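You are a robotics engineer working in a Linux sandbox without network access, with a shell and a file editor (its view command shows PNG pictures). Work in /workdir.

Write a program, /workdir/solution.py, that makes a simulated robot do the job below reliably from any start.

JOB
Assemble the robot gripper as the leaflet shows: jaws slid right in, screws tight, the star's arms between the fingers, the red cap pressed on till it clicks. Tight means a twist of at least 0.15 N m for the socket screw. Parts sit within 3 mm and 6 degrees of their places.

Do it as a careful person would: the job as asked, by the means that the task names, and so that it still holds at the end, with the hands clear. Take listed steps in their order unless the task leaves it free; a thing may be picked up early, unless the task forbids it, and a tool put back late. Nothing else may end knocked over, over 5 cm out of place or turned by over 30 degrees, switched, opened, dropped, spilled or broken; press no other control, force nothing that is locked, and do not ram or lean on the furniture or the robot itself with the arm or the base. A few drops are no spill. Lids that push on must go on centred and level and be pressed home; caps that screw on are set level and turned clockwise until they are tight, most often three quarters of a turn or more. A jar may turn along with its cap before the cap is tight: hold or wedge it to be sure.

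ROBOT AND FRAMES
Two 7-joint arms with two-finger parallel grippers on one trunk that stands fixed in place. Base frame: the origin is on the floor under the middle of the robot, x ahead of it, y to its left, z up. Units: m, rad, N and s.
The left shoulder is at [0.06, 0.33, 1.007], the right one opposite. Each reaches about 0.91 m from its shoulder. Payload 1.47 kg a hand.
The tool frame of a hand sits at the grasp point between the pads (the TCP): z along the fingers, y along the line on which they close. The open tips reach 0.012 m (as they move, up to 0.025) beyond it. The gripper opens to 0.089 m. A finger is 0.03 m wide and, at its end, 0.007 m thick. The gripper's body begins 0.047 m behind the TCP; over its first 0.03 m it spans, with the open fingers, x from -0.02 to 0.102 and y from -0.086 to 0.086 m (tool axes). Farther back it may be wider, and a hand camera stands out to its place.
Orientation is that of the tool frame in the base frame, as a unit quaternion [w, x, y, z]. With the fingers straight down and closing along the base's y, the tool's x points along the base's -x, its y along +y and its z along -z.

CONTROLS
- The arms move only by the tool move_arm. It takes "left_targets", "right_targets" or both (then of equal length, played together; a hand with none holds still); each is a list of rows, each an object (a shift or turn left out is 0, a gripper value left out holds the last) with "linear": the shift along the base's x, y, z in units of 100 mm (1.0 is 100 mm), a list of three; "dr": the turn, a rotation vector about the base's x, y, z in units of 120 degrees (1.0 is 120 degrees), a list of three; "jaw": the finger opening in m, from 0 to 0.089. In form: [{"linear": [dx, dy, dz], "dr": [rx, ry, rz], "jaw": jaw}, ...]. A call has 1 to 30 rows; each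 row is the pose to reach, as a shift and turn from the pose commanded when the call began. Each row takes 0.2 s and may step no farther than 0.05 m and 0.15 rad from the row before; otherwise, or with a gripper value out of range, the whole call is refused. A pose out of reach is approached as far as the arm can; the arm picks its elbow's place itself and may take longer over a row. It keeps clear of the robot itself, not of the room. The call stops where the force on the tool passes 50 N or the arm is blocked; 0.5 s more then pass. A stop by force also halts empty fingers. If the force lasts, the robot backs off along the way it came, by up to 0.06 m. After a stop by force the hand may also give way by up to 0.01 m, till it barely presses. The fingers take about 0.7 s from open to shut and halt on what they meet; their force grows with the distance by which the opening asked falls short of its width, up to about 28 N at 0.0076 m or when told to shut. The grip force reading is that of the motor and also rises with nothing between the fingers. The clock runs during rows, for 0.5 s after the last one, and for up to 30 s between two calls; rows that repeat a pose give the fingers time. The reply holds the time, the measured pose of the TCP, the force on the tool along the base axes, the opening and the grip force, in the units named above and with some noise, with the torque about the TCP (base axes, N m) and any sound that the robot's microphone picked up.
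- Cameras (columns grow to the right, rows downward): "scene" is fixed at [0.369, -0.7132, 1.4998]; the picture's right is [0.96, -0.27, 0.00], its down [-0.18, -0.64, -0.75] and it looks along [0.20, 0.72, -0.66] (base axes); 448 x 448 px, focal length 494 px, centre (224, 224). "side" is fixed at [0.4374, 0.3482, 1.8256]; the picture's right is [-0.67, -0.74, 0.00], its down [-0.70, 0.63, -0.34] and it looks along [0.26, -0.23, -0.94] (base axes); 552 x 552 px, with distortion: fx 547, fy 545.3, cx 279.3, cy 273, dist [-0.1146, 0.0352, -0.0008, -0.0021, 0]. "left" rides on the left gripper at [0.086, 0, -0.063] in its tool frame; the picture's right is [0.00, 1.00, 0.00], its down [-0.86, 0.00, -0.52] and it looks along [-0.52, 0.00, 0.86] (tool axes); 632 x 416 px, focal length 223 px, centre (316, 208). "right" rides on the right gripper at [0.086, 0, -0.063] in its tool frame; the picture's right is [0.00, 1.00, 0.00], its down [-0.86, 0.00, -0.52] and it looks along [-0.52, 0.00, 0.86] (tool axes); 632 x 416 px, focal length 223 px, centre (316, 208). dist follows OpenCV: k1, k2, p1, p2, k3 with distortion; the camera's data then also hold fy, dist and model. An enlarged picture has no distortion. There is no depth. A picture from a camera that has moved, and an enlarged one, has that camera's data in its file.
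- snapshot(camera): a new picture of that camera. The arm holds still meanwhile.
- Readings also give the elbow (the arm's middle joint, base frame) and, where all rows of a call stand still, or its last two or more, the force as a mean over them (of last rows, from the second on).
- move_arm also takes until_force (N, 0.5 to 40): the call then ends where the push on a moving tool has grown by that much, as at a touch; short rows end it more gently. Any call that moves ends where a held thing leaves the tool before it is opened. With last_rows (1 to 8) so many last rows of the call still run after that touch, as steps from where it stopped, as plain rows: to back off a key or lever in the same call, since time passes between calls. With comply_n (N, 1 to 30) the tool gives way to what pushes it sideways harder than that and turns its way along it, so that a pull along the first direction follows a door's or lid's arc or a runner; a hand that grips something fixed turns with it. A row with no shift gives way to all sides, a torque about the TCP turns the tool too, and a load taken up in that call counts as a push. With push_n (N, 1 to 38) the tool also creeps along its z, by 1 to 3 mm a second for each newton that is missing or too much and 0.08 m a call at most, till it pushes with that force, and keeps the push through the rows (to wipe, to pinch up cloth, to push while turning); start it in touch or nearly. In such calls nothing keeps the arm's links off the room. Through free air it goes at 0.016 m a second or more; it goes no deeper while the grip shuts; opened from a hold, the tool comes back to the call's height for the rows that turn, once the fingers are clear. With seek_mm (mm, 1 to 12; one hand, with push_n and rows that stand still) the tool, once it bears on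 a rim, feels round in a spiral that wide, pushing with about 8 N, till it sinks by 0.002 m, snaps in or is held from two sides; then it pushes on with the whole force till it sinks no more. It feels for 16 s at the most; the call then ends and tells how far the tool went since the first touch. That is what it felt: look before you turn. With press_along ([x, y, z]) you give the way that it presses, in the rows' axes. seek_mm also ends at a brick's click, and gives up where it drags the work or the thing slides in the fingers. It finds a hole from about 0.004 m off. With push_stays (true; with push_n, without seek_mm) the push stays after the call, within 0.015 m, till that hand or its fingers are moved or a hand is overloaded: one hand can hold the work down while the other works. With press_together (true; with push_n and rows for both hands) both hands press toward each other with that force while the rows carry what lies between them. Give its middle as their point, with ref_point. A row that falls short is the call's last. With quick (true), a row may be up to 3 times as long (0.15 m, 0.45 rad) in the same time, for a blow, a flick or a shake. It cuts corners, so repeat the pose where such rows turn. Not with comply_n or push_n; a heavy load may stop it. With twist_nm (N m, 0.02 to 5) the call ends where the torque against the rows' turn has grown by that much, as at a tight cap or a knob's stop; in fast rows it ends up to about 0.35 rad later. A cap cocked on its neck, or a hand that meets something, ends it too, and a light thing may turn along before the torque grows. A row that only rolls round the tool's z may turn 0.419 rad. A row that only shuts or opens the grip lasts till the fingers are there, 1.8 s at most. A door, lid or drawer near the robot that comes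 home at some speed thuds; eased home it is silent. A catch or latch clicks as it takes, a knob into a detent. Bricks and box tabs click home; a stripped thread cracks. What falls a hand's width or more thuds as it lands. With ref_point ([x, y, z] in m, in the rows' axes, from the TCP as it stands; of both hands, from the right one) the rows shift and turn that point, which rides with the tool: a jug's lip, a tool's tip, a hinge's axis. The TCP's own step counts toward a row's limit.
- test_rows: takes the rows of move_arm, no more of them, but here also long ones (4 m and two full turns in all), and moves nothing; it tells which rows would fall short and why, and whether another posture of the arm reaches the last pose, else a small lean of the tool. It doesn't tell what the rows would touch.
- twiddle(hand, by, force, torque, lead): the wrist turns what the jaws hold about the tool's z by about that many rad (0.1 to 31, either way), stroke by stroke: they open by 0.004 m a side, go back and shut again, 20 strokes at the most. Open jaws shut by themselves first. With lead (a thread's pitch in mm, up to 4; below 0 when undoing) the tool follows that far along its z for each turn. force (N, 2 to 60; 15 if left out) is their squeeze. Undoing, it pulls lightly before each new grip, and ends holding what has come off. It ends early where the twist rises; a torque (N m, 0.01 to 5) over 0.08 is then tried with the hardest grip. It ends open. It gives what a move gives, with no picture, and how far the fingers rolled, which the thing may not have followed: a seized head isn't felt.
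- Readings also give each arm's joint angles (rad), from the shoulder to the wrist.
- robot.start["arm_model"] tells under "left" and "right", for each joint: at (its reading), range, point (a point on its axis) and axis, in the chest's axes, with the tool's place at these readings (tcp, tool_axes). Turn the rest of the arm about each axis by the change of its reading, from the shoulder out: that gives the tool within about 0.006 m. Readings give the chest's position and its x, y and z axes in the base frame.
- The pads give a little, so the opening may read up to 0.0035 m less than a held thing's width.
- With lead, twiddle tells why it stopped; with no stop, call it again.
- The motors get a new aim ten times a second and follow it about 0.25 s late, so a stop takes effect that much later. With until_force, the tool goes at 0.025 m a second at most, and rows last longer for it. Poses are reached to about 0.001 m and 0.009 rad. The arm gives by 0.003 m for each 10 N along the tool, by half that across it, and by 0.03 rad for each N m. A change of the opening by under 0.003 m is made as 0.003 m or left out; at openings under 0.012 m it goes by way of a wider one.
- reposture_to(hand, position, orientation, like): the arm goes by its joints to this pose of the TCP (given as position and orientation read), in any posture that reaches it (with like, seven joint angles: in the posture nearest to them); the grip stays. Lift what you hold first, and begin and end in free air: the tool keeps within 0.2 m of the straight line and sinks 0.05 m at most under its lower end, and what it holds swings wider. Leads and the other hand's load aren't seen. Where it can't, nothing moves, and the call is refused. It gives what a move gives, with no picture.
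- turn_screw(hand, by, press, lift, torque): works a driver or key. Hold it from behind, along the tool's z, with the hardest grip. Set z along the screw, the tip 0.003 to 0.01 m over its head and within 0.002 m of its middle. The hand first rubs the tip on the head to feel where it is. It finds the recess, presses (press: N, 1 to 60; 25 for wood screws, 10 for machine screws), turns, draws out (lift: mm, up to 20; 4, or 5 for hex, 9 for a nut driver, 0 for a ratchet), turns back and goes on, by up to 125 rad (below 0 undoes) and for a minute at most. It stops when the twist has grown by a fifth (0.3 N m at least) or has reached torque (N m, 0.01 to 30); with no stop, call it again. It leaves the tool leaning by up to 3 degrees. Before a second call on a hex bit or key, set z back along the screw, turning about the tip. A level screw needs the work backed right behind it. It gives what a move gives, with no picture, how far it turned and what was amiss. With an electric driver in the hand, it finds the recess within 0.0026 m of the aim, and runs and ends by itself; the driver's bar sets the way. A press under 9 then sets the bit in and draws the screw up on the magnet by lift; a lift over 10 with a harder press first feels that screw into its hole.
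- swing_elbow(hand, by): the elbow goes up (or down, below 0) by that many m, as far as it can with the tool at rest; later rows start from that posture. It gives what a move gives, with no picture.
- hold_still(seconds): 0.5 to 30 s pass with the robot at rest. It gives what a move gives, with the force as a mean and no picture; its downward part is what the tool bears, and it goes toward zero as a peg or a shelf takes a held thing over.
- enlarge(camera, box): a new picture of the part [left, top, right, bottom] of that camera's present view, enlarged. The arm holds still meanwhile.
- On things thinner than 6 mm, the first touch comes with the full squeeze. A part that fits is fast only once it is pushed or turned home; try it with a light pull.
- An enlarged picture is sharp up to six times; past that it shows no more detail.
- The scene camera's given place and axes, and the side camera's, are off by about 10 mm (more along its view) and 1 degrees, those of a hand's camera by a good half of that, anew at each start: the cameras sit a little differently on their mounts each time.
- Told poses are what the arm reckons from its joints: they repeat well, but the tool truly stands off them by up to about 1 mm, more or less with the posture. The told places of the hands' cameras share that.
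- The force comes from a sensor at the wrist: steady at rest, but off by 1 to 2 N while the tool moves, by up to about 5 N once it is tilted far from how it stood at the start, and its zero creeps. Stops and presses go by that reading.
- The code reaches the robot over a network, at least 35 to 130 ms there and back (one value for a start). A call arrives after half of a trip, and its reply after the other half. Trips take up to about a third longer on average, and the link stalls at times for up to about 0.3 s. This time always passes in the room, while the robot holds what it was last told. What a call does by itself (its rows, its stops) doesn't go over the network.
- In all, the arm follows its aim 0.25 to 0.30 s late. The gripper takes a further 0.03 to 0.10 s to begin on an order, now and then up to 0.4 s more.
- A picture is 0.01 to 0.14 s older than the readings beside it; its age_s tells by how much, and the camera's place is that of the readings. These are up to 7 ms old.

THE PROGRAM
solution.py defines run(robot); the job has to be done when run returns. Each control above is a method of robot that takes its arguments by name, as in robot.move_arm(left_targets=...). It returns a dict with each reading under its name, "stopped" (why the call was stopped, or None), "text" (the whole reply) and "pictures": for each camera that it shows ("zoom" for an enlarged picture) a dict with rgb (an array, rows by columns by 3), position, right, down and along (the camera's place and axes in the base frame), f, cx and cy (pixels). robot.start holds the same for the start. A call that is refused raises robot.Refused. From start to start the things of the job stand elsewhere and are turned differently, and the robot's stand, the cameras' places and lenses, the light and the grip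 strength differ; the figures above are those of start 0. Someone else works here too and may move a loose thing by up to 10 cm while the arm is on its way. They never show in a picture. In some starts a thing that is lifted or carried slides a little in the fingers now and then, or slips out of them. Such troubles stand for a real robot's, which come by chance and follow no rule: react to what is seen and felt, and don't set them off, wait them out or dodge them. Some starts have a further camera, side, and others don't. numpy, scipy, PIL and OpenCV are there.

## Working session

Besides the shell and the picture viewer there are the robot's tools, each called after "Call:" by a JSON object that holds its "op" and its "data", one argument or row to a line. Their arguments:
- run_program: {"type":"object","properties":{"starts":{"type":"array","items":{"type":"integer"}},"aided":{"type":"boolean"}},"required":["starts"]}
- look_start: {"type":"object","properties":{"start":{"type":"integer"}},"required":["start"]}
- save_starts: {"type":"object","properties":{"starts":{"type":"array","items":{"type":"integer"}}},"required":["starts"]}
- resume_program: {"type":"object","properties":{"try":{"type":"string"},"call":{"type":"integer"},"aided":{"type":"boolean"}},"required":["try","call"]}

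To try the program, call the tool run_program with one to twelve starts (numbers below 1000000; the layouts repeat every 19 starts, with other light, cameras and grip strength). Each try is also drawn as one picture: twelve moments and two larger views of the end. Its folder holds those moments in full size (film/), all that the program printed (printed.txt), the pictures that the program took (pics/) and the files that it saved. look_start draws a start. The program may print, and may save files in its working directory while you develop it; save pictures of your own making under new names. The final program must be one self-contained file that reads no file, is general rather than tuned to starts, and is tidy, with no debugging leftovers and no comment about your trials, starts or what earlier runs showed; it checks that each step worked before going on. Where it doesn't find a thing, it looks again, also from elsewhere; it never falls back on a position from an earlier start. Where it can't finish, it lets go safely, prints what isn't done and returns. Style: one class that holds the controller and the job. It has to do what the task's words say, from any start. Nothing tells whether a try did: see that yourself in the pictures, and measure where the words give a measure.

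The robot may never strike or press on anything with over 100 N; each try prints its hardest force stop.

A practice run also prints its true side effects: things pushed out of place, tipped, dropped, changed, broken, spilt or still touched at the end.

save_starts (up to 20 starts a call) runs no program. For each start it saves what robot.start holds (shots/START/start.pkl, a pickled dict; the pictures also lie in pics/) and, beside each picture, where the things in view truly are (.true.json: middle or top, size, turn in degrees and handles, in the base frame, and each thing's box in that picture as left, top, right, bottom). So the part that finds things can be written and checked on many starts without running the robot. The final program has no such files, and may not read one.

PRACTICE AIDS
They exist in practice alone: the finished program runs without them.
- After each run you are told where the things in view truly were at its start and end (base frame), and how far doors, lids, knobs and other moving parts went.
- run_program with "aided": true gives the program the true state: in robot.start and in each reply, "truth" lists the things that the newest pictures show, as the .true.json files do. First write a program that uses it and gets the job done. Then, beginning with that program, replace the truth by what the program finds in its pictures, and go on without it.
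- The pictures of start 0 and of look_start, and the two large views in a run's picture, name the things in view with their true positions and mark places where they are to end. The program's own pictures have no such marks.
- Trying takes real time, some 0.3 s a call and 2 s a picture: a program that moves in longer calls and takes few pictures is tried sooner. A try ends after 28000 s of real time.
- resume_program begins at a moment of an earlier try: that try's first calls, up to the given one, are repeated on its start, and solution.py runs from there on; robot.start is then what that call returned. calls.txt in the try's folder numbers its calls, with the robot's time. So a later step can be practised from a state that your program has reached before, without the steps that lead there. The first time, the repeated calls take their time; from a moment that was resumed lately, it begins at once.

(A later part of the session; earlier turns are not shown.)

```bash
cd /workdir && cat src/h_job.py
```

```text
    # ------------------------------------------------------------ the key

    def sweep(self, arm, grip, screw):
        """The key's yaws from which and to which an arm can turn it clockwise over a screw."""
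        over = carry(screw.place, UP * (SCREW_HEAD + 0.01))
        yaws = heading(over - arm.shoulder) - heading(inv(grip)[:3, 0]) + np.arange(126, -127, -2) * DEG
        runs = ndimage.label(np.isfinite(self.strain(arm, np.array([pose(over, UP * yaw) for yaw in yaws]) @ inv(grip))))[0]
        return yaws[runs == np.bincount(runs)[1:].argmax() + 1][[0, -1]] if runs.any() else yaws[[0, 0]]

    def plan_key(self, key):
        """Holds the handle by its ends, leaning no more than it takes to reach the screws with long strokes."""
        best = Record(cost=np.inf)
        for arm, start, pitch in itertools.product(self.arms.values(), alike(key.shape, key.place), range(0, 37, 4)):
            tool = mm(z=108, rz=90) @ FINGERS_DOWN @ mm(ry=pitch) @ pose(UP * (0.019 - tip_reach(0.076)))
            grasp = Record(tool=tool, width=0.076, depth=0.038)
            sixths = np.array([(np.ptp(self.sweep(arm, inv(tool), screw)) - 10 * DEG) // HEX
                               for screw in self.each("screw") if not screw.tight])
            if sixths.min() > 0:
                cost = (6 * (1 / sixths).sum() + 0.02 * pitch + self.exact_crowding(grasp, start, self.scene(key), 6 * MM)
                        + self.strain(arm, np.array([start, raised(start, 0.065)]) @ tool).max())
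                if cost < best.cost:
                    best = Record(cost=cost, arm=arm, grasp=grasp, gap=6 * MM, start=start,
                                  likeness=inv(start) @ key.place)
        if np.isinf(best.cost):
            raise RuntimeError("there is no way to reach the screws with the key")
        return best

    def measure_key(self, arm, view):
        """Measures how the key sits in the fingers: its swing by the tip in a close view, its slide by the handle."""
        key = arm.tool @ arm.grip
        wide = self.look_at(arm, arm.held.shape, key)
        for slides, swings in ((range(-4, 15, 2), range(-15, 16)), ([0], range(-2, 3))):
            key = best_of(fit_place([wide], arm.held.shape, raised(key, -slide * MM), (0.4, 2, 2, 0, 0, 1),
                                    (1, 0.5, 0.25), axes=key) for slide in slides)[0]
            starts = [key @ KEY_HANDLE @ mm(rx=angle) @ inv(KEY_HANDLE) for angle in swings]
            key, match = best_of(fit_place([view], self.models["tip"], start, (0, 0, 0, 0.7, 0.7, 0),
                                           (1, 0.5, 0.25, 0.12), axes=start @ KEY_HANDLE) for start in starts)
        self.note("  tip", self.apart(key, arm.tool @ arm.grip, key), match) #DEV
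        self.show([view], self.models["tip"], key); self.show([wide], arm.held.shape, key) #DEV
        if match < 0.38:
            raise RuntimeError("the key sits askew in the fingers")
        arm.grip = inv(arm.tool) @ key

    def sight_socket(self, arm, screw):
        """Measures the key's tip and, in the same picture, the place and turn of the screw's socket."""
        view = self.look(arm, np.r_[carry(arm.tool @ arm.grip, square(0.018, 0.018)),
                                    carry(raised(screw.place, 0.024), square(0.01, 0.01))])
        self.measure_key(arm, view)
        others = self.scene(screw)
        head, match = fit_place([view], screw.shape, screw.place, (2, 2, 0, 0, 0, 0), (1.5, 0.7, 0.3, 0.15), others)
        if match < 0.3:
            raise RuntimeError("the screw is not where it was")
        before = screw.place #DEV
        screw.place, hexagon = best_of(fit_place([view], self.models["socket"], start, (0, 0, 0.3, 0, 0, 15), (0.3, 0.15, 0.1),
                                        others + [(screw.shape, head)]) for start in spun(head, 4, period=HEX))
        self.note("  socket", self.apart(np.eye(4), before, screw.place), match, hexagon) #DEV
        self.show([view], self.models["socket"], screw.place, others + [(screw.shape, head)]) #DEV
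        screw.place[:3, 3] = head[:3, 3]

    def turn_key(self, arm, angle, sink=0.0, **options):
        """Turns the key about the upright through its tip. Gives why it stopped, or None."""
        aim, count = self.aim(arm), int(abs(angle) / 0.14) + 1
        return self.play(arm, [nudged(aim, -UP * sink * share, UP * angle * share, (aim @ arm.grip)[:3, 3])
                               for share in np.arange(1, count + 1) / count], **options)

    def engage(self, arm, screw):
        """Lowers the key's tip to the socket's floor, rubbing it round if it stands on the rim.
        Tells whether it is in."""
        head = carry(screw.place, UP * SCREW_HEAD)
        depth, rim = -3 * MM, 0
        for radius in (0, 0.6 * MM, 1.2 * MM):
            spots = [head + (x, y, -depth - 1 * MM) for x, y in arc(radius, 0, 400, count=11 if radius else 1)]
            poses = [nudged(self.shifted_to(arm, spot), turn=UP * 0.14 * np.sin(k * np.pi / 2), pivot=spot)
                     for k, spot in enumerate(spots)]
            poses += [self.shifted_to(arm, head - UP * each) for each in np.arange(depth + MM, SOCKET + 7 * MM, MM)]
            self.play(arm, poses, until_force=7 if radius else 4)
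            depth = head[2] - (arm.tool @ arm.grip)[2, 3]
            self.note("   engage", radius, ((arm.tool @ arm.grip)[:3, 3] - head) / MM, arm.force, bool(self.reply["stopped"])) #DEV
            rim = min(rim, depth)
            if depth > rim + 0.6 * SOCKET:
                return depth < 1.6 * SOCKET
        return False

    def stroke(self, arm, screw):
        """Sets the key into a screw and turns it as far as the arm can, or till the screw is tight.
        Tells whether the key went in."""
        first, last = self.sweep(arm, arm.grip, screw)
        if first - last < HEX + 5 * DEG:
            raise RuntimeError("the key can't be turned as it is held")

        def over(height):
            yaw = first - (first - heading(screw.place[:3, 0])) % HEX
            return pose(carry(screw.place, UP * (SCREW_HEAD + height)), UP * yaw) @ inv(arm.grip)

        def yaw_at(tool):
            return (first + last) / 2 + wrap(heading((tool @ arm.grip)[:3, 0]) - (first + last) / 2)

        for _ in range(2):
            self.turn_key(arm, yaw_at(over(0)) - yaw_at(self.aim(arm)))
            self.arrive(arm, pose(over(0)[:3, 0] * (-0.006, -0.006, 0)) @ over(KEY_HOVER))
            self.sight_socket(arm, screw)
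            if abs(yaw_at(over(0)) - yaw_at(arm.tool)) < HEX / 2:
                break
        self.arrive(arm, over(KEY_HOVER), over(0.003), step=0.012)
        engaged = self.engage(arm, screw)
        if engaged:
            screw.place[2, 3] += ((arm.tool @ arm.grip - screw.place)[2, 3] + SOCKET - SCREW_HEAD) / 2
            start = yaw_at(self.aim(arm))
            stopped = self.turn_key(arm, last - start, SCREW_LEAD * (start - last) - 0.5 * MM, twist_nm=0.2)
            turned = start - yaw_at(arm.tool) - BACKLASH
            screw.place = nudged(screw.place, -UP * SCREW_LEAD * turned, -UP * turned)
            self.note("   turned", self.astray(screw) / MM, turned / DEG, bool(stopped), arm.force, arm.torque, ((arm.tool @ arm.grip)[:3, 3] - carry(screw.place, UP * SCREW_HEAD)) / MM) #DEV
            twist = 0
            for _ in range(5 if stopped else 0):
                self.turn_key(arm, -3 * DEG)
                twist = arm.torque[2]
                self.note("   twist", arm.torque, arm.force, self.sounds()) #DEV
                if twist > TIGHT:
                    break
            screw.tight = twist > TIGHT
            self.turn_key(arm, BACKLASH + 0.15 * twist)
        self.go(arm, raised(self.aim(arm), 0.008), step=0.002)
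        self.note("   out", arm.force) #DEV
        self.go(arm, self.shifted_to(arm, carry(screw.place, UP * (SCREW_HEAD + KEY_HOVER))), step=0.015)
        return engaged

    def tighten(self, arm, screw, grip):
        """Drives a screw home stroke by stroke. Breaks off once the key has slid far from the given grip."""
        middle = np.mean(self.sweep(arm, arm.grip, screw))
        self.travel(arm, pose(carry(screw.place, UP * (SCREW_HEAD + KEY_HOVER)), UP * middle) @ inv(arm.grip))
        self.take_bearings(arm)
        misses = 0
        for _ in range(60):
            misses = 0 if self.stroke(arm, screw) else misses + 1
            if screw.tight or separation(arm.grip @ KEY_HANDLE, grip @ KEY_HANDLE) > 0.02:
                return
            if misses > 4:
                raise RuntimeError("the key does not go into the screw")
        raise RuntimeError("the screw does not get tight")

    def tighten_screws(self):
        """Takes the key from its holder, tightens the screws and puts it back."""
        key = self.each("key")[0]
        plan = self.plan_key(key)
        self.inspect(plan.arm, key, lean_and_yaw(plan.start @ plan.grasp.tool)[1])
        plan = self.plan_key(key)
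        arm, seat = plan.arm, key.seat
        self.take(key, plan)
        key.seat, key.fitted, grip = None, False, arm.grip
        self.lift(arm)
        for screw in self.each("screw"):
            if not screw.tight:
                self.tighten(arm, screw, grip)
                self.checkpoint("screw") #DEV
            if not screw.tight:
                break
        self.put(arm, seat)
        self.review()

    # ------------------------------------------------------------ the leaflet's steps

    def seats(self, kind):
        """The seats for this kind of part that are still empty."""
        host, offsets, depth = SEATS[kind]
        taken = [thing.seat for thing in self.each(kind) if thing.seat]
        return [Record(kind=kind, host=thing, offset=offset, depth=depth * MM)
                for thing in self.each(host) for offset in offsets
                if not any(seat.host is thing and seat.offset is offset for seat in taken)]

    @staticmethod
    def astray(thing):
        """How far a fitted thing is off its seat: along the seat's x, y and z, and turned about its z."""
        error = inv(thing.seat.host.place @ thing.seat.offset) @ thing.place
        folds = thing.shape.folds
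        return np.r_[error[:3, 3], wrap(heading(error[:3, 0]), 2 * np.pi / folds) if folds else 0]

    def press_cap(self, arm):
        """Presses the held cap home."""
        self.move(arm, raised(self.aim(arm), -0.022), step=1 * MM, until_force=32)
        self.note("  press", arm.force, self.apart(np.eye(4), self.each("piston")[0].place, arm.tool @ arm.grip), self.reply["stopped"], self.sounds()) #DEV

    def put(self, arm, seat):
        """Fits the held thing, lets go of it and checks that it sits right."""
        thing = arm.held
        self.insert(arm, seat)
        if thing.kind == "cap":
            self.press_cap(arm)
        thing.seat, thing.fitted = seat, True
        self.let_go(arm)
        thing.place = seat.host.place @ seat.offset
        if self.locate([self.look_at(arm, thing.shape, thing.place)], thing) < 0.35 or self.strayed(thing):
            self.review()

    def fit_part(self, kind):
        """Takes the handiest loose part of a kind to its seat, or to where it can be gripped anew."""
        seats, plans = self.seats(kind), []
        for thing, seat in itertools.product(self.each(kind, fitted=False), seats):
            for place in alike(thing.shape, thing.place):
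                if separation(place, seat.host.place @ seat.offset) < 0.02 and norm(
                        (place - seat.host.place @ seat.offset)[:3, 3]) < 7 * MM:
                    thing.place, thing.seat, thing.fitted = place, seat, True
                    return
        for thing in self.each(kind, fitted=False):
            with contextlib.suppress(RuntimeError):
                plans.append((self.plan(thing, seats), thing))
        if not plans:
            raise RuntimeError(f"no {kind} is in sight and within reach")
        plan, thing = min(plans, key=lambda each: each[0].cost + 0.5 * (each[0].arm.name != self.working))
        self.note("FIT", kind, thing.place[:3, 3], thing.place[2, 2]) #DEV
        self.inspect(plan.arm, thing, lean_and_yaw(plan.start @ plan.grasp.tool)[1])
        plan = self.plan(thing, seats, plan.arm)
        self.note("  plan", plan.arm.name, plan.cost, plan.grasp.depth, plan.grasp.cost, np.arccos(-plan.grasp.tool[2, 2]) / DEG, plan.seat is None) #DEV
        self.take(thing, plan)
        self.lift(plan.arm)
        if plan.seat:
            self.put(plan.arm, plan.seat)
        else:
            self.set_down(plan.arm, plan.end)

    # ------------------------------------------------------------ checking and mending

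    def strayed(self, thing):
        """Whether a part that can slide or turn on its seat has done so."""
        outward, _, upward, turn = self.astray(thing)
        return {"jaw": outward > 1.5 * MM, "star": abs(turn) > 3 * DEG, "cap": upward > 1.2 * MM}.get(thing.kind, False)

    def review(self):
        """Measures the assembly from three sides, and strikes from it what is no longer there."""
        arm, views = self.arms[self.working], []
        middle = carry(self.body.place, UP * 0.11)
        for turn in (-1.8, 0, 1.8):
            self.travel(arm, self.viewpoint(arm, middle, heading(middle - arm.shoulder) + np.pi + turn, 0))
            views.append(self.take_bearings(arm))
        for kind in ("jaw", "finger", "dowel", "screw", "star", "cap"):
            for thing in self.each(kind, fitted=True):
                host = thing.seat.host
                hidden = kind == "dowel" and any(other.seat.host is host for other in self.each("finger", fitted=True))
                if not host.fitted or not (hidden or self.locate(views, thing, wide=True) > 0.28):
                    self.note("  LOST", kind) #DEV
                    thing.seat, thing.fitted, self.stock_known = None, False, False
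        self.reviewed = True

    def set_right(self, thing):
        """Grips a part that has strayed on its seat, and slides, turns or presses it home. A jaw that bears a finger
        is held by that."""
        mend = thing.seat.host.place @ thing.seat.offset @ inv(thing.place)
        handle = next((other for other in self.each("finger", fitted=True) if other.seat.host is thing), thing)
        goal = mend @ handle.place
        plan = self.plan(handle, [])
        plan.likeness = inv(plan.start) @ handle.place
        self.note("MEND", thing.kind, self.astray(thing) / MM) #DEV
        arm = plan.arm
        self.travel(arm, self.aloft(arm, plan.start @ plan.grasp.tool))
        self.take_bearings(arm)
        self.take(handle, plan)
        if thing.kind == "cap":
            self.press_cap(arm)
        else:
            self.move(arm, goal @ mm(-1.5 * (thing.kind == "jaw")) @ inv(arm.grip), step=1 * MM, until_force=6)
        self.let_go(arm)
        self.displace(thing, mend)
        handle.place = goal
        self.review()

    def free_hand(self):
        """Puts what a hand still holds back where it was taken from."""
        for arm in self.arms.values():
            if arm.held and arm.held.kind == "key":
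                with contextlib.suppress(RuntimeError):
                    self.put(arm, self.seats("key")[0])
            if arm.held and arm.held.fitted:
                self.let_go(arm)
            elif arm.held:
                self.set_down(arm, arm.held.place)

    # ------------------------------------------------------------ the whole job

    def prepare(self):
        for arm in self.arms.values():
            self.reposture(arm, arm.park)
            self.set_opening(arm, 0.03)
        self.find_body()
        self.calibrate()

    def steps_left(self):
        """What is still to do, in its order, as (words, action)."""
        steps = []
        for kind in SEATS:
            if len(self.each(kind, fitted=True)) < STOCK[kind]:
                steps.append((f"put the {kind} in place", functools.partial(self.fit_part, kind)))
            steps += [(f"set the {kind} right", functools.partial(self.set_right, thing))
                      for thing in self.each(kind, fitted=True) if self.reviewed and self.strayed(thing)]
            if kind == "key" and sum(screw.tight for screw in self.each("screw")) < STOCK["screw"]:
                steps.append(("tighten the screws", self.tighten_screws))
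        if not self.reviewed:
            steps.append(("check the assembly", self.review))
        return steps

    def work(self):
        troubles = (RuntimeError, ValueError, self.robot.Refused)
        setbacks = 0
        try:
            self.prepare()
            for _ in range(MOST_STEPS):
                if not self.steps_left() or setbacks > MOST_SETBACKS:
                    break
                try:
                    self.advance()
                except troubles as trouble:
                    print(f"Setback: {trouble}")
                    self.note("SETBACK", trouble, "" if type(trouble) is RuntimeError else traceback.format_exc()[-900:]) #DEV
                    setbacks, self.stock_known = setbacks + 1, False
            self.free_hand()
            self.park(self.arms[self.working])
        except troubles as trouble:
            print(f"Giving up: {trouble}")
            self.note("GIVING UP", traceback.format_exc()[-900:]) #DEV
        left = [words for words, _ in self.steps_left()]
        print("Not done: " + ", ".join(left) if left else "The gripper is assembled.")

    def advance(self):
        """Takes the next step; after a setback, it first finds out how things stand."""
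        if self.stock_known:
            _, action = self.steps_left()[0]
            self.reviewed = False
            if abs(self.arms[self.working].joints[2]) > 0.9:
                self.park(self.arms[self.working])
            action()
        else:
            self.free_hand()
            if self.each("jaw", fitted=True) and not self.reviewed:
                self.review()
            self.take_stock()
            self.stock_known = True
        self.checkpoint("step") #DEV


def run(robot):
    GripperAssembly(robot).work()
```

```bash
cd /workdir && cat src/a_geom.py
```

```text
"""Assembles the three-jaw robot gripper that the leaflet shows.

Every thing on the bench has a solid model. The models' edges are fitted to the
hand cameras' pictures to calibrate the cameras, to find the parts, to measure how
a part sits in the fingers and to check it in its place. The same models keep the
hands clear when grasps are planned.
"""
import contextlib
import functools
import itertools
from types import SimpleNamespace as Record

import cv2
import numpy as np
from scipy import ndimage, stats
from scipy.spatial import ConvexHull
from scipy.spatial.transform import Rotation

MM = 1e-3
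DEG = np.pi / 180
UP = np.array([0.0, 0.0, 1.0])
HANDS = ("left", "right")


# ---------------------------------------------------------------- poses (4 x 4)

def pose(shift=(0, 0, 0), turn=(0, 0, 0)):
    result = np.eye(4)
    result[:3, :3] = cv2.Rodrigues(np.array(turn, float))[0]
    result[:3, 3] = shift
    return result


def mm(x=0.0, y=0.0, z=0.0, rx=0.0, ry=0.0, rz=0.0):
    """A pose from millimetres and degrees."""
    return pose(np.array([x, y, z]) * MM, np.array([rx, ry, rz]) * DEG)


def inv(frame):
    result = np.eye(4)
    result[:3, :3] = frame[:3, :3].T
    result[:3, 3] = -frame[:3, :3].T @ frame[:3, 3]
    return result


def rigid(frame):
    """The pose with its rounding errors taken out."""
    return pose(frame[:3, 3], Rotation.from_matrix(frame[:3, :3]).as_rotvec())


def carry(frame, points):
    return points @ frame[:3, :3].T + frame[:3, 3]


def turn_between(start, goal):
    return Rotation.from_matrix(goal[:3, :3] @ start[:3, :3].T).as_rotvec()


def nudged(frame, shift=(0, 0, 0), turn=(0, 0, 0), pivot=None):
    """The pose shifted, and turned about a pivot (its own origin if none), in base axes."""
    pivot = frame[:3, 3] if pivot is None else pivot
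    return pose(pivot + shift, turn) @ pose(-pivot) @ frame


def between(start, goal, share):
    return nudged(start, share * (goal - start)[:3, 3], share * turn_between(start, goal))


def separation(first, second):
    """How far apart two poses are, with their turn counted at a lever of 0.1 m."""
    return norm((first - second)[:3, 3]) + 0.1 * norm(turn_between(first, second))


def raised(frame, height):
    return pose(UP * height) @ frame


def norm(vectors):
    return np.linalg.norm(vectors, axis=-1)


def heading(vector):
    return np.arctan2(vector[1], vector[0])


def wrap(angle, period=2 * np.pi):
    return (angle + period / 2) % period - period / 2


def swing(start, goal):
    """The shortest turn that takes one unit vector to another."""
    axis = np.cross(start, goal)
    if norm(axis) < 1e-9:
        return np.zeros(3) if start @ goal > 0 else np.pi * np.roll(start, 1)
    return axis / norm(axis) * np.arctan2(norm(axis), start @ goal)


# ---------------------------------------------------------------- solid models

def solid(outline, span=None, at=None, holes=(), drawn=True, smooth=False):
    """An outline in mm, extruded over a span of z or, with no span, revolved as (r, z)."""
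    outline = np.array(outline, float) * MM
    low, high = outline.min(0), outline.max(0)
    if span is None:
        hull = np.array([(x, y, z) for radius, z in outline for x, y in arc(radius, 0, 360, count=25)])
    else:
        hull = np.array([(x, y, z * MM) for x, y in outline for z in span])
    cell = max(0.08 * MM, (high - low).max() / 600)
    corner = low - 5 * MM
    inside = np.zeros(((high + 5 * MM - corner) / cell).astype(int)[::-1], np.uint8)
    for side in (1, -1) if span is None else (1,):
        cv2.fillPoly(inside, [np.round((outline * (side, 1) - corner) / cell).astype(np.int32)], 1)
    field = (cv2.distanceTransform(1 - inside, cv2.DIST_L2, 5)
             - cv2.distanceTransform(inside, cv2.DIST_L2, 5)) * cell
    at = np.eye(4) if at is None else at
    low, high = carry(at, hull).min(0), carry(at, hull).max(0)
    return Record(outline=outline, round=span is None, hull=hull, bounds=np.array([hull.min(0), hull.max(0)]),
                  at=at, back=inv(at), middle=(low + high) / 2, half=(high - low) / 2, holes=holes,
                  field=field, corner=corner, cell=cell, drawn=drawn, smooth=smooth)


def box(x, y, z, **more):
    return solid([(x[0], y[0]), (x[1], y[0]), (x[1], y[1]), (x[0], y[1])], z, **more)


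def rod(radius, low, high, **more):
    return solid([(0, low), (radius, low), (radius, high), (0, high)], **more)


def soft_box(half, radius, at):
    """The solids of a box with rounded edges."""
    solids = []
    for axis in range(3):
        x, y, z = np.roll(half, -axis) - radius
        frame = at @ pose(turn=np.ones(3) * axis * 120 * DEG / np.sqrt(3))
        solids.append(box((-x, x), (-y, y), (-z - radius, z + radius), at=frame, drawn=False))
        solids += [rod(radius, -z, z, at=frame @ mm(u, v), smooth=True) for u in (-x, x) for v in (-y, y)]
    return solids


def bore(radius, low, top, chamfer, **more):
    wide = radius + chamfer
    return solid([(0, low), (radius, low), (radius, top - chamfer), (wide, top), (wide, top + 3), (0, top + 3)],
                 **more)


def arc(radius, start, end, centre=(0, 0), count=16):
    return [(centre[0] + radius * np.cos(a), centre[1] + radius * np.sin(a))
            for a in np.linspace(start, end, count) * DEG]


def solid_distance(piece, points):
    """Signed distance from points in the model's frame to one solid."""
    local = carry(piece.back, points)
    across = np.hypot(local[..., 0], local[..., 1]) if piece.round else local[..., 0]
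    u = (across - piece.corner[0]) / piece.cell
    v = (local[..., 2 if piece.round else 1] - piece.corner[1]) / piece.cell
    column, row = np.clip(u, 0, piece.field.shape[1] - 1), np.clip(v, 0, piece.field.shape[0] - 1)
    result = piece.field[(row + 0.5).astype(int), (column + 0.5).astype(int)]
    result = result + np.hypot(u - column, v - row) * piece.cell
    if not piece.round:
        beyond = np.maximum(piece.bounds[0, 2] - local[..., 2], local[..., 2] - piece.bounds[1, 2])
        result = np.where((result > 0) & (beyond > 0), np.hypot(result, beyond), np.maximum(result, beyond))
    for hole in piece.holes:
        result = np.maximum(result, -solid_distance(hole, points))
    return result


def distance(solids, points):
    return np.min([solid_distance(piece, points) for piece in solids], axis=0)


def grid(*ranges):
    return np.stack(np.meshgrid(*ranges, indexing="ij"), -1).reshape(-1, len(ranges))


def along_line(start, end, spacing):
    count = max(1, int(round(norm(end - start) / spacing)))
    return start + np.outer((np.arange(count) + 0.5) / count, end - start)


def solid_edges(piece, spacing):
    """The edges of one solid, each as (points, tangents) in the solid's own frame."""
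    if piece.round:
        for radius, z in piece.outline[piece.outline[:, 0] > 0]:
            a = np.linspace(0, 2 * np.pi, max(16, int(2 * np.pi * radius / spacing)), endpoint=False)
            yield np.c_[radius * np.cos(a), radius * np.sin(a), z + 0 * a], np.c_[-np.sin(a), np.cos(a), 0 * a]
        return
    low, high = piece.bounds[:, 2]
    for a, b in zip(piece.outline, np.roll(piece.outline, -1, 0)):
        for start, end in np.array([[(*a, low), (*b, low)], [(*a, high), (*b, high)], [(*a, low), (*a, high)]]):
            points = along_line(start, end, spacing)
            yield points, np.tile((end - start) / norm(end - start), (len(points), 1))


def is_crease(solids, points, tangents):
    """Tells real edges from seams and buried edges by the share of matter around them."""
    first = np.cross(tangents, (0.31, 0.53, 0.79))
    first /= norm(first)[:, None]
    a = np.linspace(0, 2 * np.pi, 48, endpoint=False)[:, None, None]
    ring = points + 0.8 * MM * (first * np.cos(a) + np.cross(tangents, first) * np.sin(a))
    share = (distance(solids, ring) < 0).mean(0)
    return ((share > 0.1) & (share < 0.46)) | ((share > 0.66) & (share < 0.92))


def skin_of(solids, spacing):
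    """Points all over the surface."""
    clouds = []
    for piece in solids:
        rim = np.concatenate([piece.outline] + [along_line(a, b, spacing) for a, b in
                                                zip(piece.outline, np.roll(piece.outline, -1, 0))
                                                if norm(b - a) > spacing])
        if piece.round:
            cloud = [(x, y, z) for radius, z in rim for x, y in arc(radius, 0, 360, count=int(7 * radius / spacing) + 1)]
        else:
            x, y, z = (np.linspace(a, b, int((b - a) / spacing) + 2) for a, b in piece.bounds.T)
            cloud = np.r_[[(*point, height) for point in rim for height in z], grid(x, y, z[[0, -1]])]
        clouds.append(carry(piece.at, np.array(cloud)))
    points = np.concatenate(clouds)
    return points[abs(distance(solids, points)) < 0.7 * MM]


def model(solids, colour=None, spacing=1.0, folds=1, flips=False):
    """A rigid thing: its solids, points on its edges and its surface, and its round flanks. It looks the
    same `folds` times in a turn about z (0 if it is round) and, if it `flips`, also upside down."""
    spacing *= MM
    points, tangents, flanks = [], [], []
    for piece in [each for piece in solids if piece.drawn for each in (piece, *piece.holes)]:
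        for edge, tangent in () if piece.smooth else solid_edges(piece, spacing):
            points.append(carry(piece.at, edge))
            tangents.append(tangent @ piece.at[:3, :3].T)
        if piece.round:
            flanks += [(piece, along_line(a, b, spacing), (b[0] - a[0]) / (b[1] - a[1]))
                       for a, b in zip(piece.outline, np.roll(piece.outline, -1, 0))
                       if abs(b[1] - a[1]) > 1.6 * MM and a[0] + b[0] > 0]
    points, tangents = np.concatenate(points), np.concatenate(tangents)
    real = is_crease(solids, points, tangents)
    skin = skin_of(solids, 2.2 * spacing)
    hull = np.concatenate([carry(piece.at, piece.hull) for piece in solids])
    low, high = hull.min(0), hull.max(0)
    middle = (low + high) / 2 * (1 if folds == 1 else UP)
    shape = Record(solids=solids, colour=colour, points=points[real], tangents=tangents[real], flanks=flanks,
                   skin=skin, hull=hull, middle=middle, radius=norm(hull - middle).max(), low=low, high=high,
                   folds=folds, flips=flips, sketches={})
    shape.rests = rests_of(shape) if colour else []
    return shape


def rests_of(shape):
    """The ways in which a model can rest on a plane, upright first, each with marks on its upper side."""
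    inner = grid(*(np.linspace(a, b, 21) for a, b in zip(shape.low, shape.high)))
    centre = inner[distance(shape.solids, inner) < 0].mean(0)

    def stays(down, angle):
        tipped = carry(pose(turn=swing(UP, down)), np.c_[arc(np.sin(angle), 0, 360), np.full(16, np.cos(angle))])
        heights = ((shape.hull - centre) @ np.r_[[down], tipped].T).max(0)
        return heights[0] < heights.min() + 0.06 * MM

    downs = [-UP]
    for down in ConvexHull(shape.hull).equations[:, :3]:
        bearing = wrap(heading(down) + 0.1, 2 * np.pi / shape.folds) - 0.1 if shape.folds else 0
        down = np.array([norm(down[:2]) * np.cos(bearing), norm(down[:2]) * np.sin(bearing), down[2]])
        if all(down @ other < 0.99 for other in downs) and not (shape.flips and down[2] > 0.1) and stays(down, 0.1):
            downs.append(down)
    rests = []
    for down in downs:
        place = pose(turn=swing(down, -UP)) @ pose(-shape.middle)
        place = raised(place, -carry(place, shape.hull)[:, 2].min())
        marks = shape.skin[(distance(shape.solids, shape.skin + down * MM) < -0.6 * MM)
                           & ~hidden_by(shape, shape.skin, shape.middle - down, -0.25 * MM)]
        folds = shape.folds if abs(down[2]) > 0.99 else 1 + shape.flips
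        width = norm(carry(place, shape.hull)[:, :2]).max()
        rests.append(Record(place=place, marks=marks[np.linspace(0, len(marks) - 1, 12).astype(int)],
                            steady=stays(down, 0.5), period=2 * np.pi / max(folds, 1),
                            yaws=int(max(width / (0.9 * MM), 24) / folds) if folds else 1))
    return rests


def clearance(things, points, limit=0.02):
    """The distance from each point to the nearest of the (model, pose) things, up to a limit."""
    result = np.full(len(points), limit)
    columns = np.ascontiguousarray(points.T)
    for shape, place in things:
        middle, reach = carry(place, shape.middle), shape.radius + limit
        near = np.flatnonzero(abs(columns[1] - middle[1]) < reach)
        near = near[abs(columns[0, near] - middle[0]) < reach]
        local = carry(inv(place), points[near])
        for piece in shape.solids if len(near) else ():
            close = np.arange(len(near))
            for axis in (2, 1, 0):
                close = close[abs(local[close, axis] - piece.middle[axis]) < piece.half[axis] + limit]
            if len(close):
                result[near[close]] = np.minimum(result[near[close]], solid_distance(piece, local[close]))
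    return result


def edges_from(shape, eye):
    """Points and tangents of the creases and of the round flanks' outlines, for an eye in the model's frame."""
    points, tangents = [], []
    for piece, rings, slope in shape.flanks:
        local = carry(piece.back, eye)
        cosine = (rings[0, 0] + slope * (local[2] - rings[0, 1])) / max(np.hypot(*local[:2]), 1e-6)
        for side in (1, -1) if abs(cosine) < 1 else ():
            a = heading(local) + side * np.arccos(cosine)
            points.append(carry(piece.at, np.c_[rings[:, 0] * np.cos(a), rings[:, 0] * np.sin(a), rings[:, 1]]))
            tangent = np.array([slope * np.cos(a), slope * np.sin(a), 1]) / np.hypot(slope, 1)
            tangents.append(np.tile(piece.at[:3, :3] @ tangent, (len(rings), 1)))
    if not points:
        return shape.points, shape.tangents
    points, tangents = np.concatenate(points), np.concatenate(tangents)
    real = abs(distance(shape.solids, points)) < 0.4 * MM
    return np.r_[shape.points, points[real]], np.r_[shape.tangents, tangents[real]]


def hidden_by(shape, points, eye, margin):
    """Which points lie behind the model, grown by a margin; all in the model's frame."""
    hidden = np.zeros(len(points), bool)
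    for piece in shape.solids:
        start = carry(piece.back, points)
        ray = carry(piece.back, eye) - start + 1e-12
        ends = (piece.bounds[:, None] + np.array([-margin, margin])[:, None, None] - start) / ray
        enter, leave = np.maximum(ends.min(0).max(1), 0), np.minimum(ends.max(0).min(1), 1)
        rays = np.flatnonzero((leave > enter) & ~hidden)
        if len(rays):
            steps = int(((leave - enter) * norm(ray))[rays].max() / (1.5 * MM)) + 4
            share = enter[rays, None] + np.outer((leave - enter)[rays], np.linspace(0, 1, min(steps, 60)) ** 1.5)
            samples = points[rays, None] + share[..., None] * (eye - points[rays])[:, None]
            hidden[rays] = (solid_distance(piece, samples) < margin).any(1)
    return hidden
```

```bash
cd /workdir && cat src/b_models.py src/c_fit.py
```

```text
# ---------------------------------------------------------------- the things of the job (mm)

THIRDS = (0, 120, 240)
SIDE_ON = mm(rx=90)


def sector(half_slot, outer, flare_at, flare):
    """The land between two of the body's slots; its slot walls flare towards the rim."""
    rim, hub = np.arcsin((half_slot + flare) / outer) / DEG, np.arcsin(half_slot / 24.35) / DEG
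    mirrored = carry(mm(rz=120), np.array([flare_at, -half_slot, 0]))[:2]
    return [(flare_at, half_slot), *arc(outer, rim, 120 - rim), mirrored, *arc(24.35, 120 - hub, hub, count=9)]


def rounded(half_x, half_y, radius):
    return [point for k, (x, y) in enumerate(((1, 1), (-1, 1), (-1, -1), (1, -1)))
            for point in arc(radius, 90 * k, 90 * k + 90, (x * (half_x - radius), y * (half_y - radius)), 3)]


def nosed(half_width, chamfer_x, chamfer_y):
    side = [(-23.45, half_width - chamfer_y), (-23.45 + chamfer_x, half_width), (23.45, half_width)]
    return side + [(x, -y) for x, y in side[::-1]]


def tongue(half_width, back, front, radius):
    side = [(half_width, back), *arc(radius, 0, 90, (half_width - radius, front - radius), 4)]
    return side + [(-x, z) for x, z in side[::-1]]


def build_models():
    """Each model stands on its origin with z up, as it does in the finished gripper; x points outward."""
    star_arm = [(7, -5.9), *arc(9.3, -141, 141, (50, 0), 11), (7, 5.9)]
    return {
        "body": model([
            box((-74, 74), (-74, 74), (0, 12), drawn=False),
            rod(50, 12, 29, drawn=False),
            rod(62.4, 28, 42, drawn=False),
            solid([(24.3, 41), (62.4, 41), (62.4, 66), (24.3, 66)]),
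            *[solid(sector(15.67, 62.4, 55.5, 1.7), (66, 74.9), at=mm(rz=a)) for a in THIRDS],
            *[solid(sector(10.7, 52.75, 46.2, 1.85), (74.9, 84.8), at=mm(rz=a)) for a in THIRDS],
            *[rod(6.4, 12, 18, at=mm(x, y)) for x in (-61, 61) for y in (-61, 61)],
            *[rod(6, 62, 80, at=mm(z=47, rz=a) @ mm(ry=90), drawn=False) for a in (150, 210)],
        ], spacing=2.0),
        "sleeve": model([solid([(19.5, 0), (23.6, 0), (23.6, 23), (22.6, 24), (20.5, 24), (19.5, 23)])],
                        "yellow", 1.5, folds=0, flips=True),
        "piston": model([solid([(0, 0), (18.85, 0), (18.85, 22), (17.9, 23), (15, 23), (15, 43), (14, 44), (6.95, 44),
                                (6.95, 87), (6, 88), (4.5, 88), (4.5, 109.5), (3, 111), (0, 111)])],
                        "bright", 1.5, folds=0),
        "jaw": model([
            solid(nosed(14.9, 3.9, 2.9), (0, 7.9)),
            solid(nosed(9.9, 2.9, 1.9), (7.9, 18)),
            box((-14.4, 23.45), (-9.9, 9.9), (10, 30.9), holes=[bore(5.3, 19, 30.9, 0.8, at=mm(14.5)),
                                                                bore(4.2, 19, 30.9, 0.8, at=mm(-5))]),
        ], "black", 1.5),
        "cover": model([solid([(7.9, 0), (22.5, 0), (22.5, 2.3), (12, 2.3), (12, 13.8), (11, 14.8), (7.9, 14.8)])],
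                       "blue", 1.5, folds=0),
        "dowel": model([solid([(0, 0), (4, 0), (5, 1), (5, 21), (4, 22), (0, 22)])], "bright", 0.8,
                       folds=0, flips=True),
        "finger": model([
            box((-19.6, 20), (-11.9, 11.9), (0, 12.9), holes=[bore(4.5, -3, 12.9, 1, at=mm(-10.5))]),
            solid([(2.3, 12.9), (20, 12.9), (20, 40), (11, 61.7), (2.3, 61.7)], (-11.9, 11.9), at=SIDE_ON),
            box((0.9, 2.3), (-8.8, 8.8), (44.3, 59.7)),
        ], "bright", 1.5),
        "screw": model([solid([(0, 0), (3.3, 0), (4, 0.7), (4, 20), (6.5, 20), (6.5, 27.8), (3.7, 27.8), (3.7, 24),
                               (0, 24)])], "black", 0.8, folds=0),
        "star": model([
            solid([(4.95, 0), (10.1, 0), (10.1, 13.9), (4.95, 13.9)]),
            *[solid(star_arm, (0, 3.6), at=mm(rz=a)) for a in THIRDS],
        ], "yellow", 1.5, folds=3),
        "cap": model([solid([(0, 10), (4.7, 10), (4.7, 0), (10, 0), (10, 12.8), (7, 15.8), (0, 15.8)])], "red",
                     folds=0),
        "key": model([
            solid(arc(3.4, 30, 330, count=6), (0, 89)),
            solid([(0, 88.5), (4.9, 88.5), (8.5, 105), (0, 105)]),
            *soft_box((38, 10, 10), 4.8, mm(z=114)),
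        ], "yellow", 1.5, folds=2),
        "tip": model([solid(arc(3.4, 30, 330, count=6), (0, 12)), rod(3.5, 11, 30, drawn=False)], spacing=0.3),
        "socket": model([solid(arc(3.55, 30, 330, count=6), (20, 24))], spacing=0.3),
        "holder": model([solid(rounded(21.9, 21.9, 3), (0, 49.3), holes=[bore(4, 4, 49.3, 1)]),
                         box((-8.9, 8.9), (-38, 38), (0, 3))], "bright", 2.0, folds=2),
        "rack": model([solid(rounded(34.9, 57.4, 4), (0, 21.6),
                             holes=[bore(5, 4, 21.6, 1, at=mm(x, y)) for x in (-20, 20) for y in (-40, 0, 40)]),
                       box((-8.9, 8.9), (-73.4, 73.4), (0, 3))], "bright", 2.0, folds=2),
        "fingertip": model([
            solid(tongue(14.6, -38.6, -1.4, 2.9), (-2.1, 0), at=SIDE_ON),
            solid(tongue(15.7, -39.8, 0, 3.7), (-7, -2.1), at=SIDE_ON),
            solid(tongue(7.9, -50, -7.1, 7.2), (-13.8, -7), at=SIDE_ON),
            rod(6, -13.2, 13.2, at=mm(0, 10.7, -45.9, ry=90)),
            solid([(1, -43), (17, -43), (38, -60), (38, -80), (-14, -80), (-14, -62)], (-12.5, 12.5),
                  at=mm(rz=90) @ SIDE_ON, drawn=False),
        ], spacing=1.1),
    }


# Opposite faces to grip by: their turn about z from facing along y, the width between them, the
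# middle of that width, and the faces' extent across and along z.
GRIP_FACES = {
    "sleeve": [(0, 47.2, 0, (0, 0), (1, 23.5))],
    "piston": [(0, 13.9, 0, (0, 0), (45, 87)), (0, 37.7, 0, (0, 0), (1, 22))],
    "jaw": [(0, 19.8, 0, (-13, 22), (9, 30.5)), (90, 37.9, 4.5, (-9, 9), (19, 30.5)), (90, 46.9, 0, (-8, 8), (0, 17))],
    "cover": [(0, 24, 0, (0, 0), (3, 14))],
    "dowel": [(0, 10, 0, (0, 0), (1, 21))],
    "finger": [(0, 23.8, 0, (3, 14), (2, 60)), (90, 39.6, 0.2, (-11, 11), (0, 12.5))],
    "screw": [(0, 13, 0, (0, 0), (20, 27.5))],
    "star": [(0, 20.2, 0, (0, 0), (4, 13.5))],
    "cap": [(0, 20, 0, (0, 0), (0, 12.8))],
    "key": [(90, 76, 0, (-5, 5), (109, 119)), (90, 5.9, 0, (0, 0), (60, 75))],
}


# ---------------------------------------------------------------- the robot's hand

CAMERA_MOUNT = mm(86, 0, -63) @ mm(ry=-31.11) @ mm(rz=90)
FINGERS_DOWN = mm(ry=180)


def tip_reach(opening):
    """How far the fingertips stand beyond the TCP: their links swing on an arc."""
    return np.sqrt(0.055 ** 2 - (opening / 2 - 0.009) ** 2) - 0.0299


def fingertip_poses(opening):
    return [mm(rz=side) @ pose((0, opening / 2, tip_reach(opening))) for side in (0, 180)]


@functools.lru_cache(maxsize=None)
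def hand_points(opening_mm):
    """Points over the hand and wrist in the tool frame, and the extra room that each of them needs."""
    opening = opening_mm * MM
    half, tip, heel = opening_mm / 2, tip_reach(opening) / MM, 62 + 0.27 * opening_mm
    pad = skin_of([solid(tongue(15.7, -40, 0, 3.7), (-7, 0), at=SIDE_ON),
                   solid(tongue(7.9, -40, -7.1, 7.2), (-13.8, -6), at=SIDE_ON)], 3 * MM)
    links = [(half + 1, tip - 40), (half + 17, tip - 40), (half + 40, tip - 52), (heel, tip - 60), (heel, -75), (5, -75),
             (5, -47)]
    bulk = skin_of([*[solid(links, (-15, 15), at=mm(rz=a) @ SIDE_ON) for a in (-90, 90)],
                    solid([(-22, -47), (22, -47), (40, -75), (70, -75), (70, -52), (112, -52), (112, -130),
                           (-57, -130), (-57, -78), (-40, -75)], (-52, 52), at=SIDE_ON),
                    rod(48, -330, -110)], 8 * MM)
    pads = np.concatenate([carry(place, pad) for place in fingertip_poses(opening)])
    return np.r_[pads, bulk], np.repeat((0, 3 * MM), (len(pads), len(bulk)))


def tool_pose(position, yaw, lean=(0, 0, 0)):
    return pose(position, lean) @ pose(turn=UP * yaw) @ FINGERS_DOWN


def lean_and_yaw(tool):
    lean = swing(-UP, tool[:3, 2])
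    return lean, heading((pose(turn=-lean) @ tool @ FINGERS_DOWN)[:3, 0])


def grasps_of(shape, faces):
    """Ways to hold a model: the tool's pose in the model's frame, the width, and how poor the hold is."""
    grasps = []
    pitches = [*range(-165, 181, 15), -22, -8, 8, 22]
    for (turn, width, middle, across, heights), pitch in itertools.product(faces, pitches):
        if shape.folds == 0 and pitch < 0:
            continue
        frame = mm(x=middle, rz=turn)
        tool = frame @ FINGERS_DOWN @ mm(ry=pitch)
        face = carry(inv(tool) @ frame, grid(np.linspace(*across, 9), [0], np.linspace(*heights, 61)) * MM) / MM
        pads = hand_points(round(width + 2))[0][::3]
        pads = pads[pads[:, 2] > -0.06]
        for depth, offset in itertools.product((5, 6.5, 8, 10, 13, 18, 28), (0, -3.5, 3.5, -7, 7, -10, 10)):
            tip = face[:, 2].min() + depth
            covered = face[face[:, 2] < tip - 1]
            centre = covered[:, 0].mean() + offset
            contact = covered[abs(covered[:, 0] - centre) < 13.5]
            length = norm(np.ptp(contact, axis=0))
            held = tool @ pose((centre * MM, 0, tip * MM - tip_reach(width * MM)))
            if length < 3.5 or tip > face[:, 2].max() + 5 or any(
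                    clearance([(shape, inv(held @ mm(z=-back)))], pads, MM).min() < 0.4 * MM for back in (0, 12)):
                continue
            cost = (5 / length) ** 2 + 3 / length + 0.4 * (offset / 10) ** 2
            grasps += [Record(tool=held @ mm(rz=side), width=width * MM, depth=depth * MM, cost=cost)
                       for side in (0, 180)]
    return grasps


def alike(shape, place, count=24):
    """The poses in which a model looks just as in this one."""
    folds = shape.folds or count
    flips = [np.eye(4), nudged(np.eye(4), turn=(0, np.pi, 0), pivot=shape.middle)][:1 + shape.flips]
    return [place @ mm(rz=360 * k / folds) @ flip for flip in flips for k in range(folds)]


@functools.lru_cache(maxsize=None)
def hand_corners(opening_mm):
    """The few points of the hand that are the first to meet something."""
    opening = opening_mm * MM
    pad = np.r_[grid([-15.7, 15.7], [0.5, 7], [-3.5, -20]), grid([-12, -4, 4, 12], [0.5, 7], [0]),
                grid([-5, 5], [13.8], [-9]), grid([-15, 15], [17], [-42]), grid([0], [40], [-52])] * MM
    return np.concatenate([carry(place, pad) for place in fingertip_poses(opening)]
                          + [grid([-22, 22, 112], [-40, 0, 40], [-50]) * MM, grid([-50], [0], [-85, -150]) * MM])


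# ---------------------------------------------------------------- fitting models to pictures

def view_of(rgb, camera, focal_length, centre):
    """A picture with its camera and its colour gradients."""
    smooth = cv2.GaussianBlur(np.sqrt(rgb.astype(np.float32) + 8), (0, 0), 0.8)
    return Record(rgb=rgb, told=camera, camera=camera, f=focal_length, centre=centre, size=np.array(rgb.shape[1::-1]),
                  dx=cv2.Scharr(smooth, -1, 1, 0, scale=1 / 32), dy=cv2.Scharr(smooth, -1, 0, 1, scale=1 / 32),
                  screens=[], edges=None, colours=None)


def make_view(picture):
    told = np.eye(4)
    left, _, right = np.linalg.svd(np.array([picture["right"], picture["down"], picture["along"]]).T)
    told[:3, :3], told[:3, 3] = left @ right, picture["position"]
    return view_of(np.ascontiguousarray(picture["rgb"]), told, picture["f"],
                   np.array([picture["cx"], picture["cy"]]) - 0.5)


def pixels(view, points):
    """Pixels of points given in the camera's frame."""
    return view.centre + view.f * points[..., :2] / np.maximum(points[..., 2:], 1e-3)


def in_picture(view, spots, border=3):
    return ((spots > border) & (spots < view.size - 1 - border)).all(-1)


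def sample(image, spots):
    spots = spots.astype(np.float32)
    return cv2.remap(image, spots[..., 0], spots[..., 1], cv2.INTER_LINEAR, borderMode=cv2.BORDER_REPLICATE)


def screened(points, eye, screens, margin):
    """Which points (base frame) are hidden by any of the (model, pose) screens."""
    hidden = np.zeros(len(points), bool)
    rays = points - eye
    for shape, place in screens:
        middle = carry(place, shape.middle) - eye
        share = np.clip(rays @ middle / (rays * rays).sum(1), 0, 1)
        near = np.flatnonzero((norm(rays * share[:, None] - middle) < shape.radius + 2 * MM) & ~hidden)
        if len(near):
            back = inv(place)
            hidden[near] = hidden_by(shape, carry(back, points[near]), carry(back, eye), margin)
    return hidden


def visible_edges(view, shape, place, screens=()):
    """The model's edge points and tangents that this view shows."""
    eye = carry(inv(place), view.camera[:3, 3])
    points, tangents = edges_from(shape, eye)
    shown = in_picture(view, pixels(view, carry(inv(view.camera) @ place, points)))
    points, tangents = points[shown], tangents[shown]
    shown = ~hidden_by(shape, points, eye, -0.25 * MM)
    points, tangents = points[shown], tangents[shown]
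    fingers = [screen for screen in view.screens if screen[1] is not place]
    shown = ~screened(carry(place, points), view.camera[:3, 3], screens, -0.2 * MM)
    shown &= ~screened(carry(place, points), view.camera[:3, 3], fingers, 0.7 * MM)
    return points[shown], tangents[shown]


def trace_edges(view, seen_as, points, tangents, reach):
    """Searches across each projected edge point for the picture's edges, up to `reach` metres away."""
    local = carry(seen_as, points)
    spots = pixels(view, local)
    along = pixels(view, carry(seen_as, points + tangents * MM)) - spots
    scale = view.f / local[:, 2]
    weight = np.minimum(norm(along) / (scale * MM), 1)
    along /= norm(along)[:, None] + 1e-9
    across = along[:, ::-1] * (-1, 1)
    half = int(np.clip(reach * np.median(scale), 4, 70))
    offsets = np.arange(-half, half + 1.0)
    lines = spots[:, None] + offsets[:, None] * across[:, None]
    stride = np.clip(0.3 * MM * np.median(scale), 0.5, 2.0)
    dx, dy = (np.mean([sample(image, lines + k * stride * along[:, None]) for k in (-1.5, -0.5, 0.5, 1.5)], 0)
              for image in (view.dx, view.dy))
    rise = norm(dx * across[:, None, :1] + dy * across[:, None, 1:])
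    askew = norm(dx * along[:, None, :1] + dy * along[:, None, 1:])
    before, here, after = rise[:, :-2], rise[:, 1:-1], rise[:, 2:]
    where = offsets[1:-1] + np.clip(0.5 * (after - before) / (2 * here - before - after + 1e-9), -0.5, 0.5)
    floor = 0.12 + 0.25 * ndimage.maximum_filter1d(rise, 9, axis=1)[:, 1:-1]
    clean = np.maximum(here - 1.2 * askew[:, 1:-1], 0) * ((here >= before) & (here > after))
    strength = clean ** 3 / (clean ** 3 + floor ** 3)
    best = np.argsort(-strength, axis=1)[:, :8]
    return Record(view=view, points=points, spots=spots, across=across, scale=scale, weight=weight,
                  where=np.take_along_axis(where, best, 1), strength=np.take_along_axis(strength, best, 1))


def edge_shift(trace, seen_as):
    return ((pixels(trace.view, carry(seen_as, trace.points)) - trace.spots) * trace.across).sum(1)


def edge_pull(trace, shift, blur):
    """How far (pixels) each edge point is from the picture's edges near it, and how sure that is."""
    width = np.maximum(blur * trace.scale, 0.9)[:, None]
    apart = trace.where - shift[:, None]
    pull = trace.strength * np.exp(-0.5 * (apart / width) ** 2)
    return (pull * apart).sum(1) / (pull.sum(1) + 1e-9), pull.max(1)


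def fit(terms, spread, blurs):
    """Finds the numbers that lay models' edges on the pictures' edges.

    A term is (view, model, screens, places); places(numbers) gives the camera's and the model's pose.
    `spread` is how far each number is expected to be from zero, `blurs` the shrinking search widths
    in mm. Gives the numbers and, for each term, (edge points that match, edge points in view).
    """
    spread = np.array(spread, float)
    numbers = np.zeros(len(spread))
    traces = []

    def seen_as(places, values):
        camera, place = places(values)
        return inv(camera) @ place

    for blur in np.array(blurs) * MM:
        traces = []
        for view, shape, screens, places in terms:
            view.camera, place = places(numbers)
            edges = visible_edges(view, shape, place, screens)
            traces.append(trace_edges(view, seen_as(places, numbers), *edges, 3.5 * blur)
                          if len(edges[0]) > 5 else None)
        for shrink in (1, 1, 0.85, 0.7, 0.6, 0.5):
            stiffness, drive = np.diag(spread ** -2), -numbers / spread ** 2
            for trace, (_, _, _, places) in zip(traces, terms):
                if trace is None:
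                    continue
                shift = edge_shift(trace, seen_as(places, numbers))
                slope = np.array([edge_shift(trace, seen_as(places, numbers + step)) - shift
                                  for step in np.eye(len(spread)) * 1e-5]) / 1e-5
                error, sure = edge_pull(trace, shift, blur * shrink)
                noise = 3 * np.maximum(blur * shrink * trace.scale, 0.9)
                weight = trace.weight * sure / (sure + 0.3) / noise ** 2
                stiffness += (slope * weight) @ slope.T
                drive += (slope * weight) @ error
            numbers = numbers + 1.3 * np.linalg.solve(stiffness, drive)
    matches = np.zeros((len(terms), 2))
    for k, (trace, (_, _, _, places)) in enumerate(zip(traces, terms)):
        if trace is not None:
            sure = edge_pull(trace, edge_shift(trace, seen_as(places, numbers)), 0.3 * MM)[1]
            matches[k] = trace.weight @ sure, trace.weight.sum()
    return numbers, matches


def best_of(fits):
    """Of several (pose, match), the one that matches best."""
    return max(fits, key=lambda result: result[1])


def fit_place(views, shape, place, spread, blurs, screens=(), axes=None):
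    """Refines one thing's pose. `spread` is (mm, mm, mm, degrees, degrees, degrees) along and about
    the given axes (the base's, at the thing, if none). Gives the pose and the share of matching edges."""
    axes = pose(place[:3, 3]) if axes is None else axes
    rest = inv(axes) @ place
    spread = np.array(spread) * np.repeat((MM, DEG), 3)
    free = np.eye(6)[spread > 0]

    def moved(numbers):
        return axes @ pose(*(numbers @ free).reshape(2, 3)) @ rest

    terms = [(view, shape, screens, lambda numbers, camera=view.camera: (camera, moved(numbers)))
             for view in views]
    numbers, matches = fit(terms, spread[spread > 0], blurs)
    return rigid(moved(numbers)), matches[:, 0].sum() / (matches[:, 1].sum() + 5)
```

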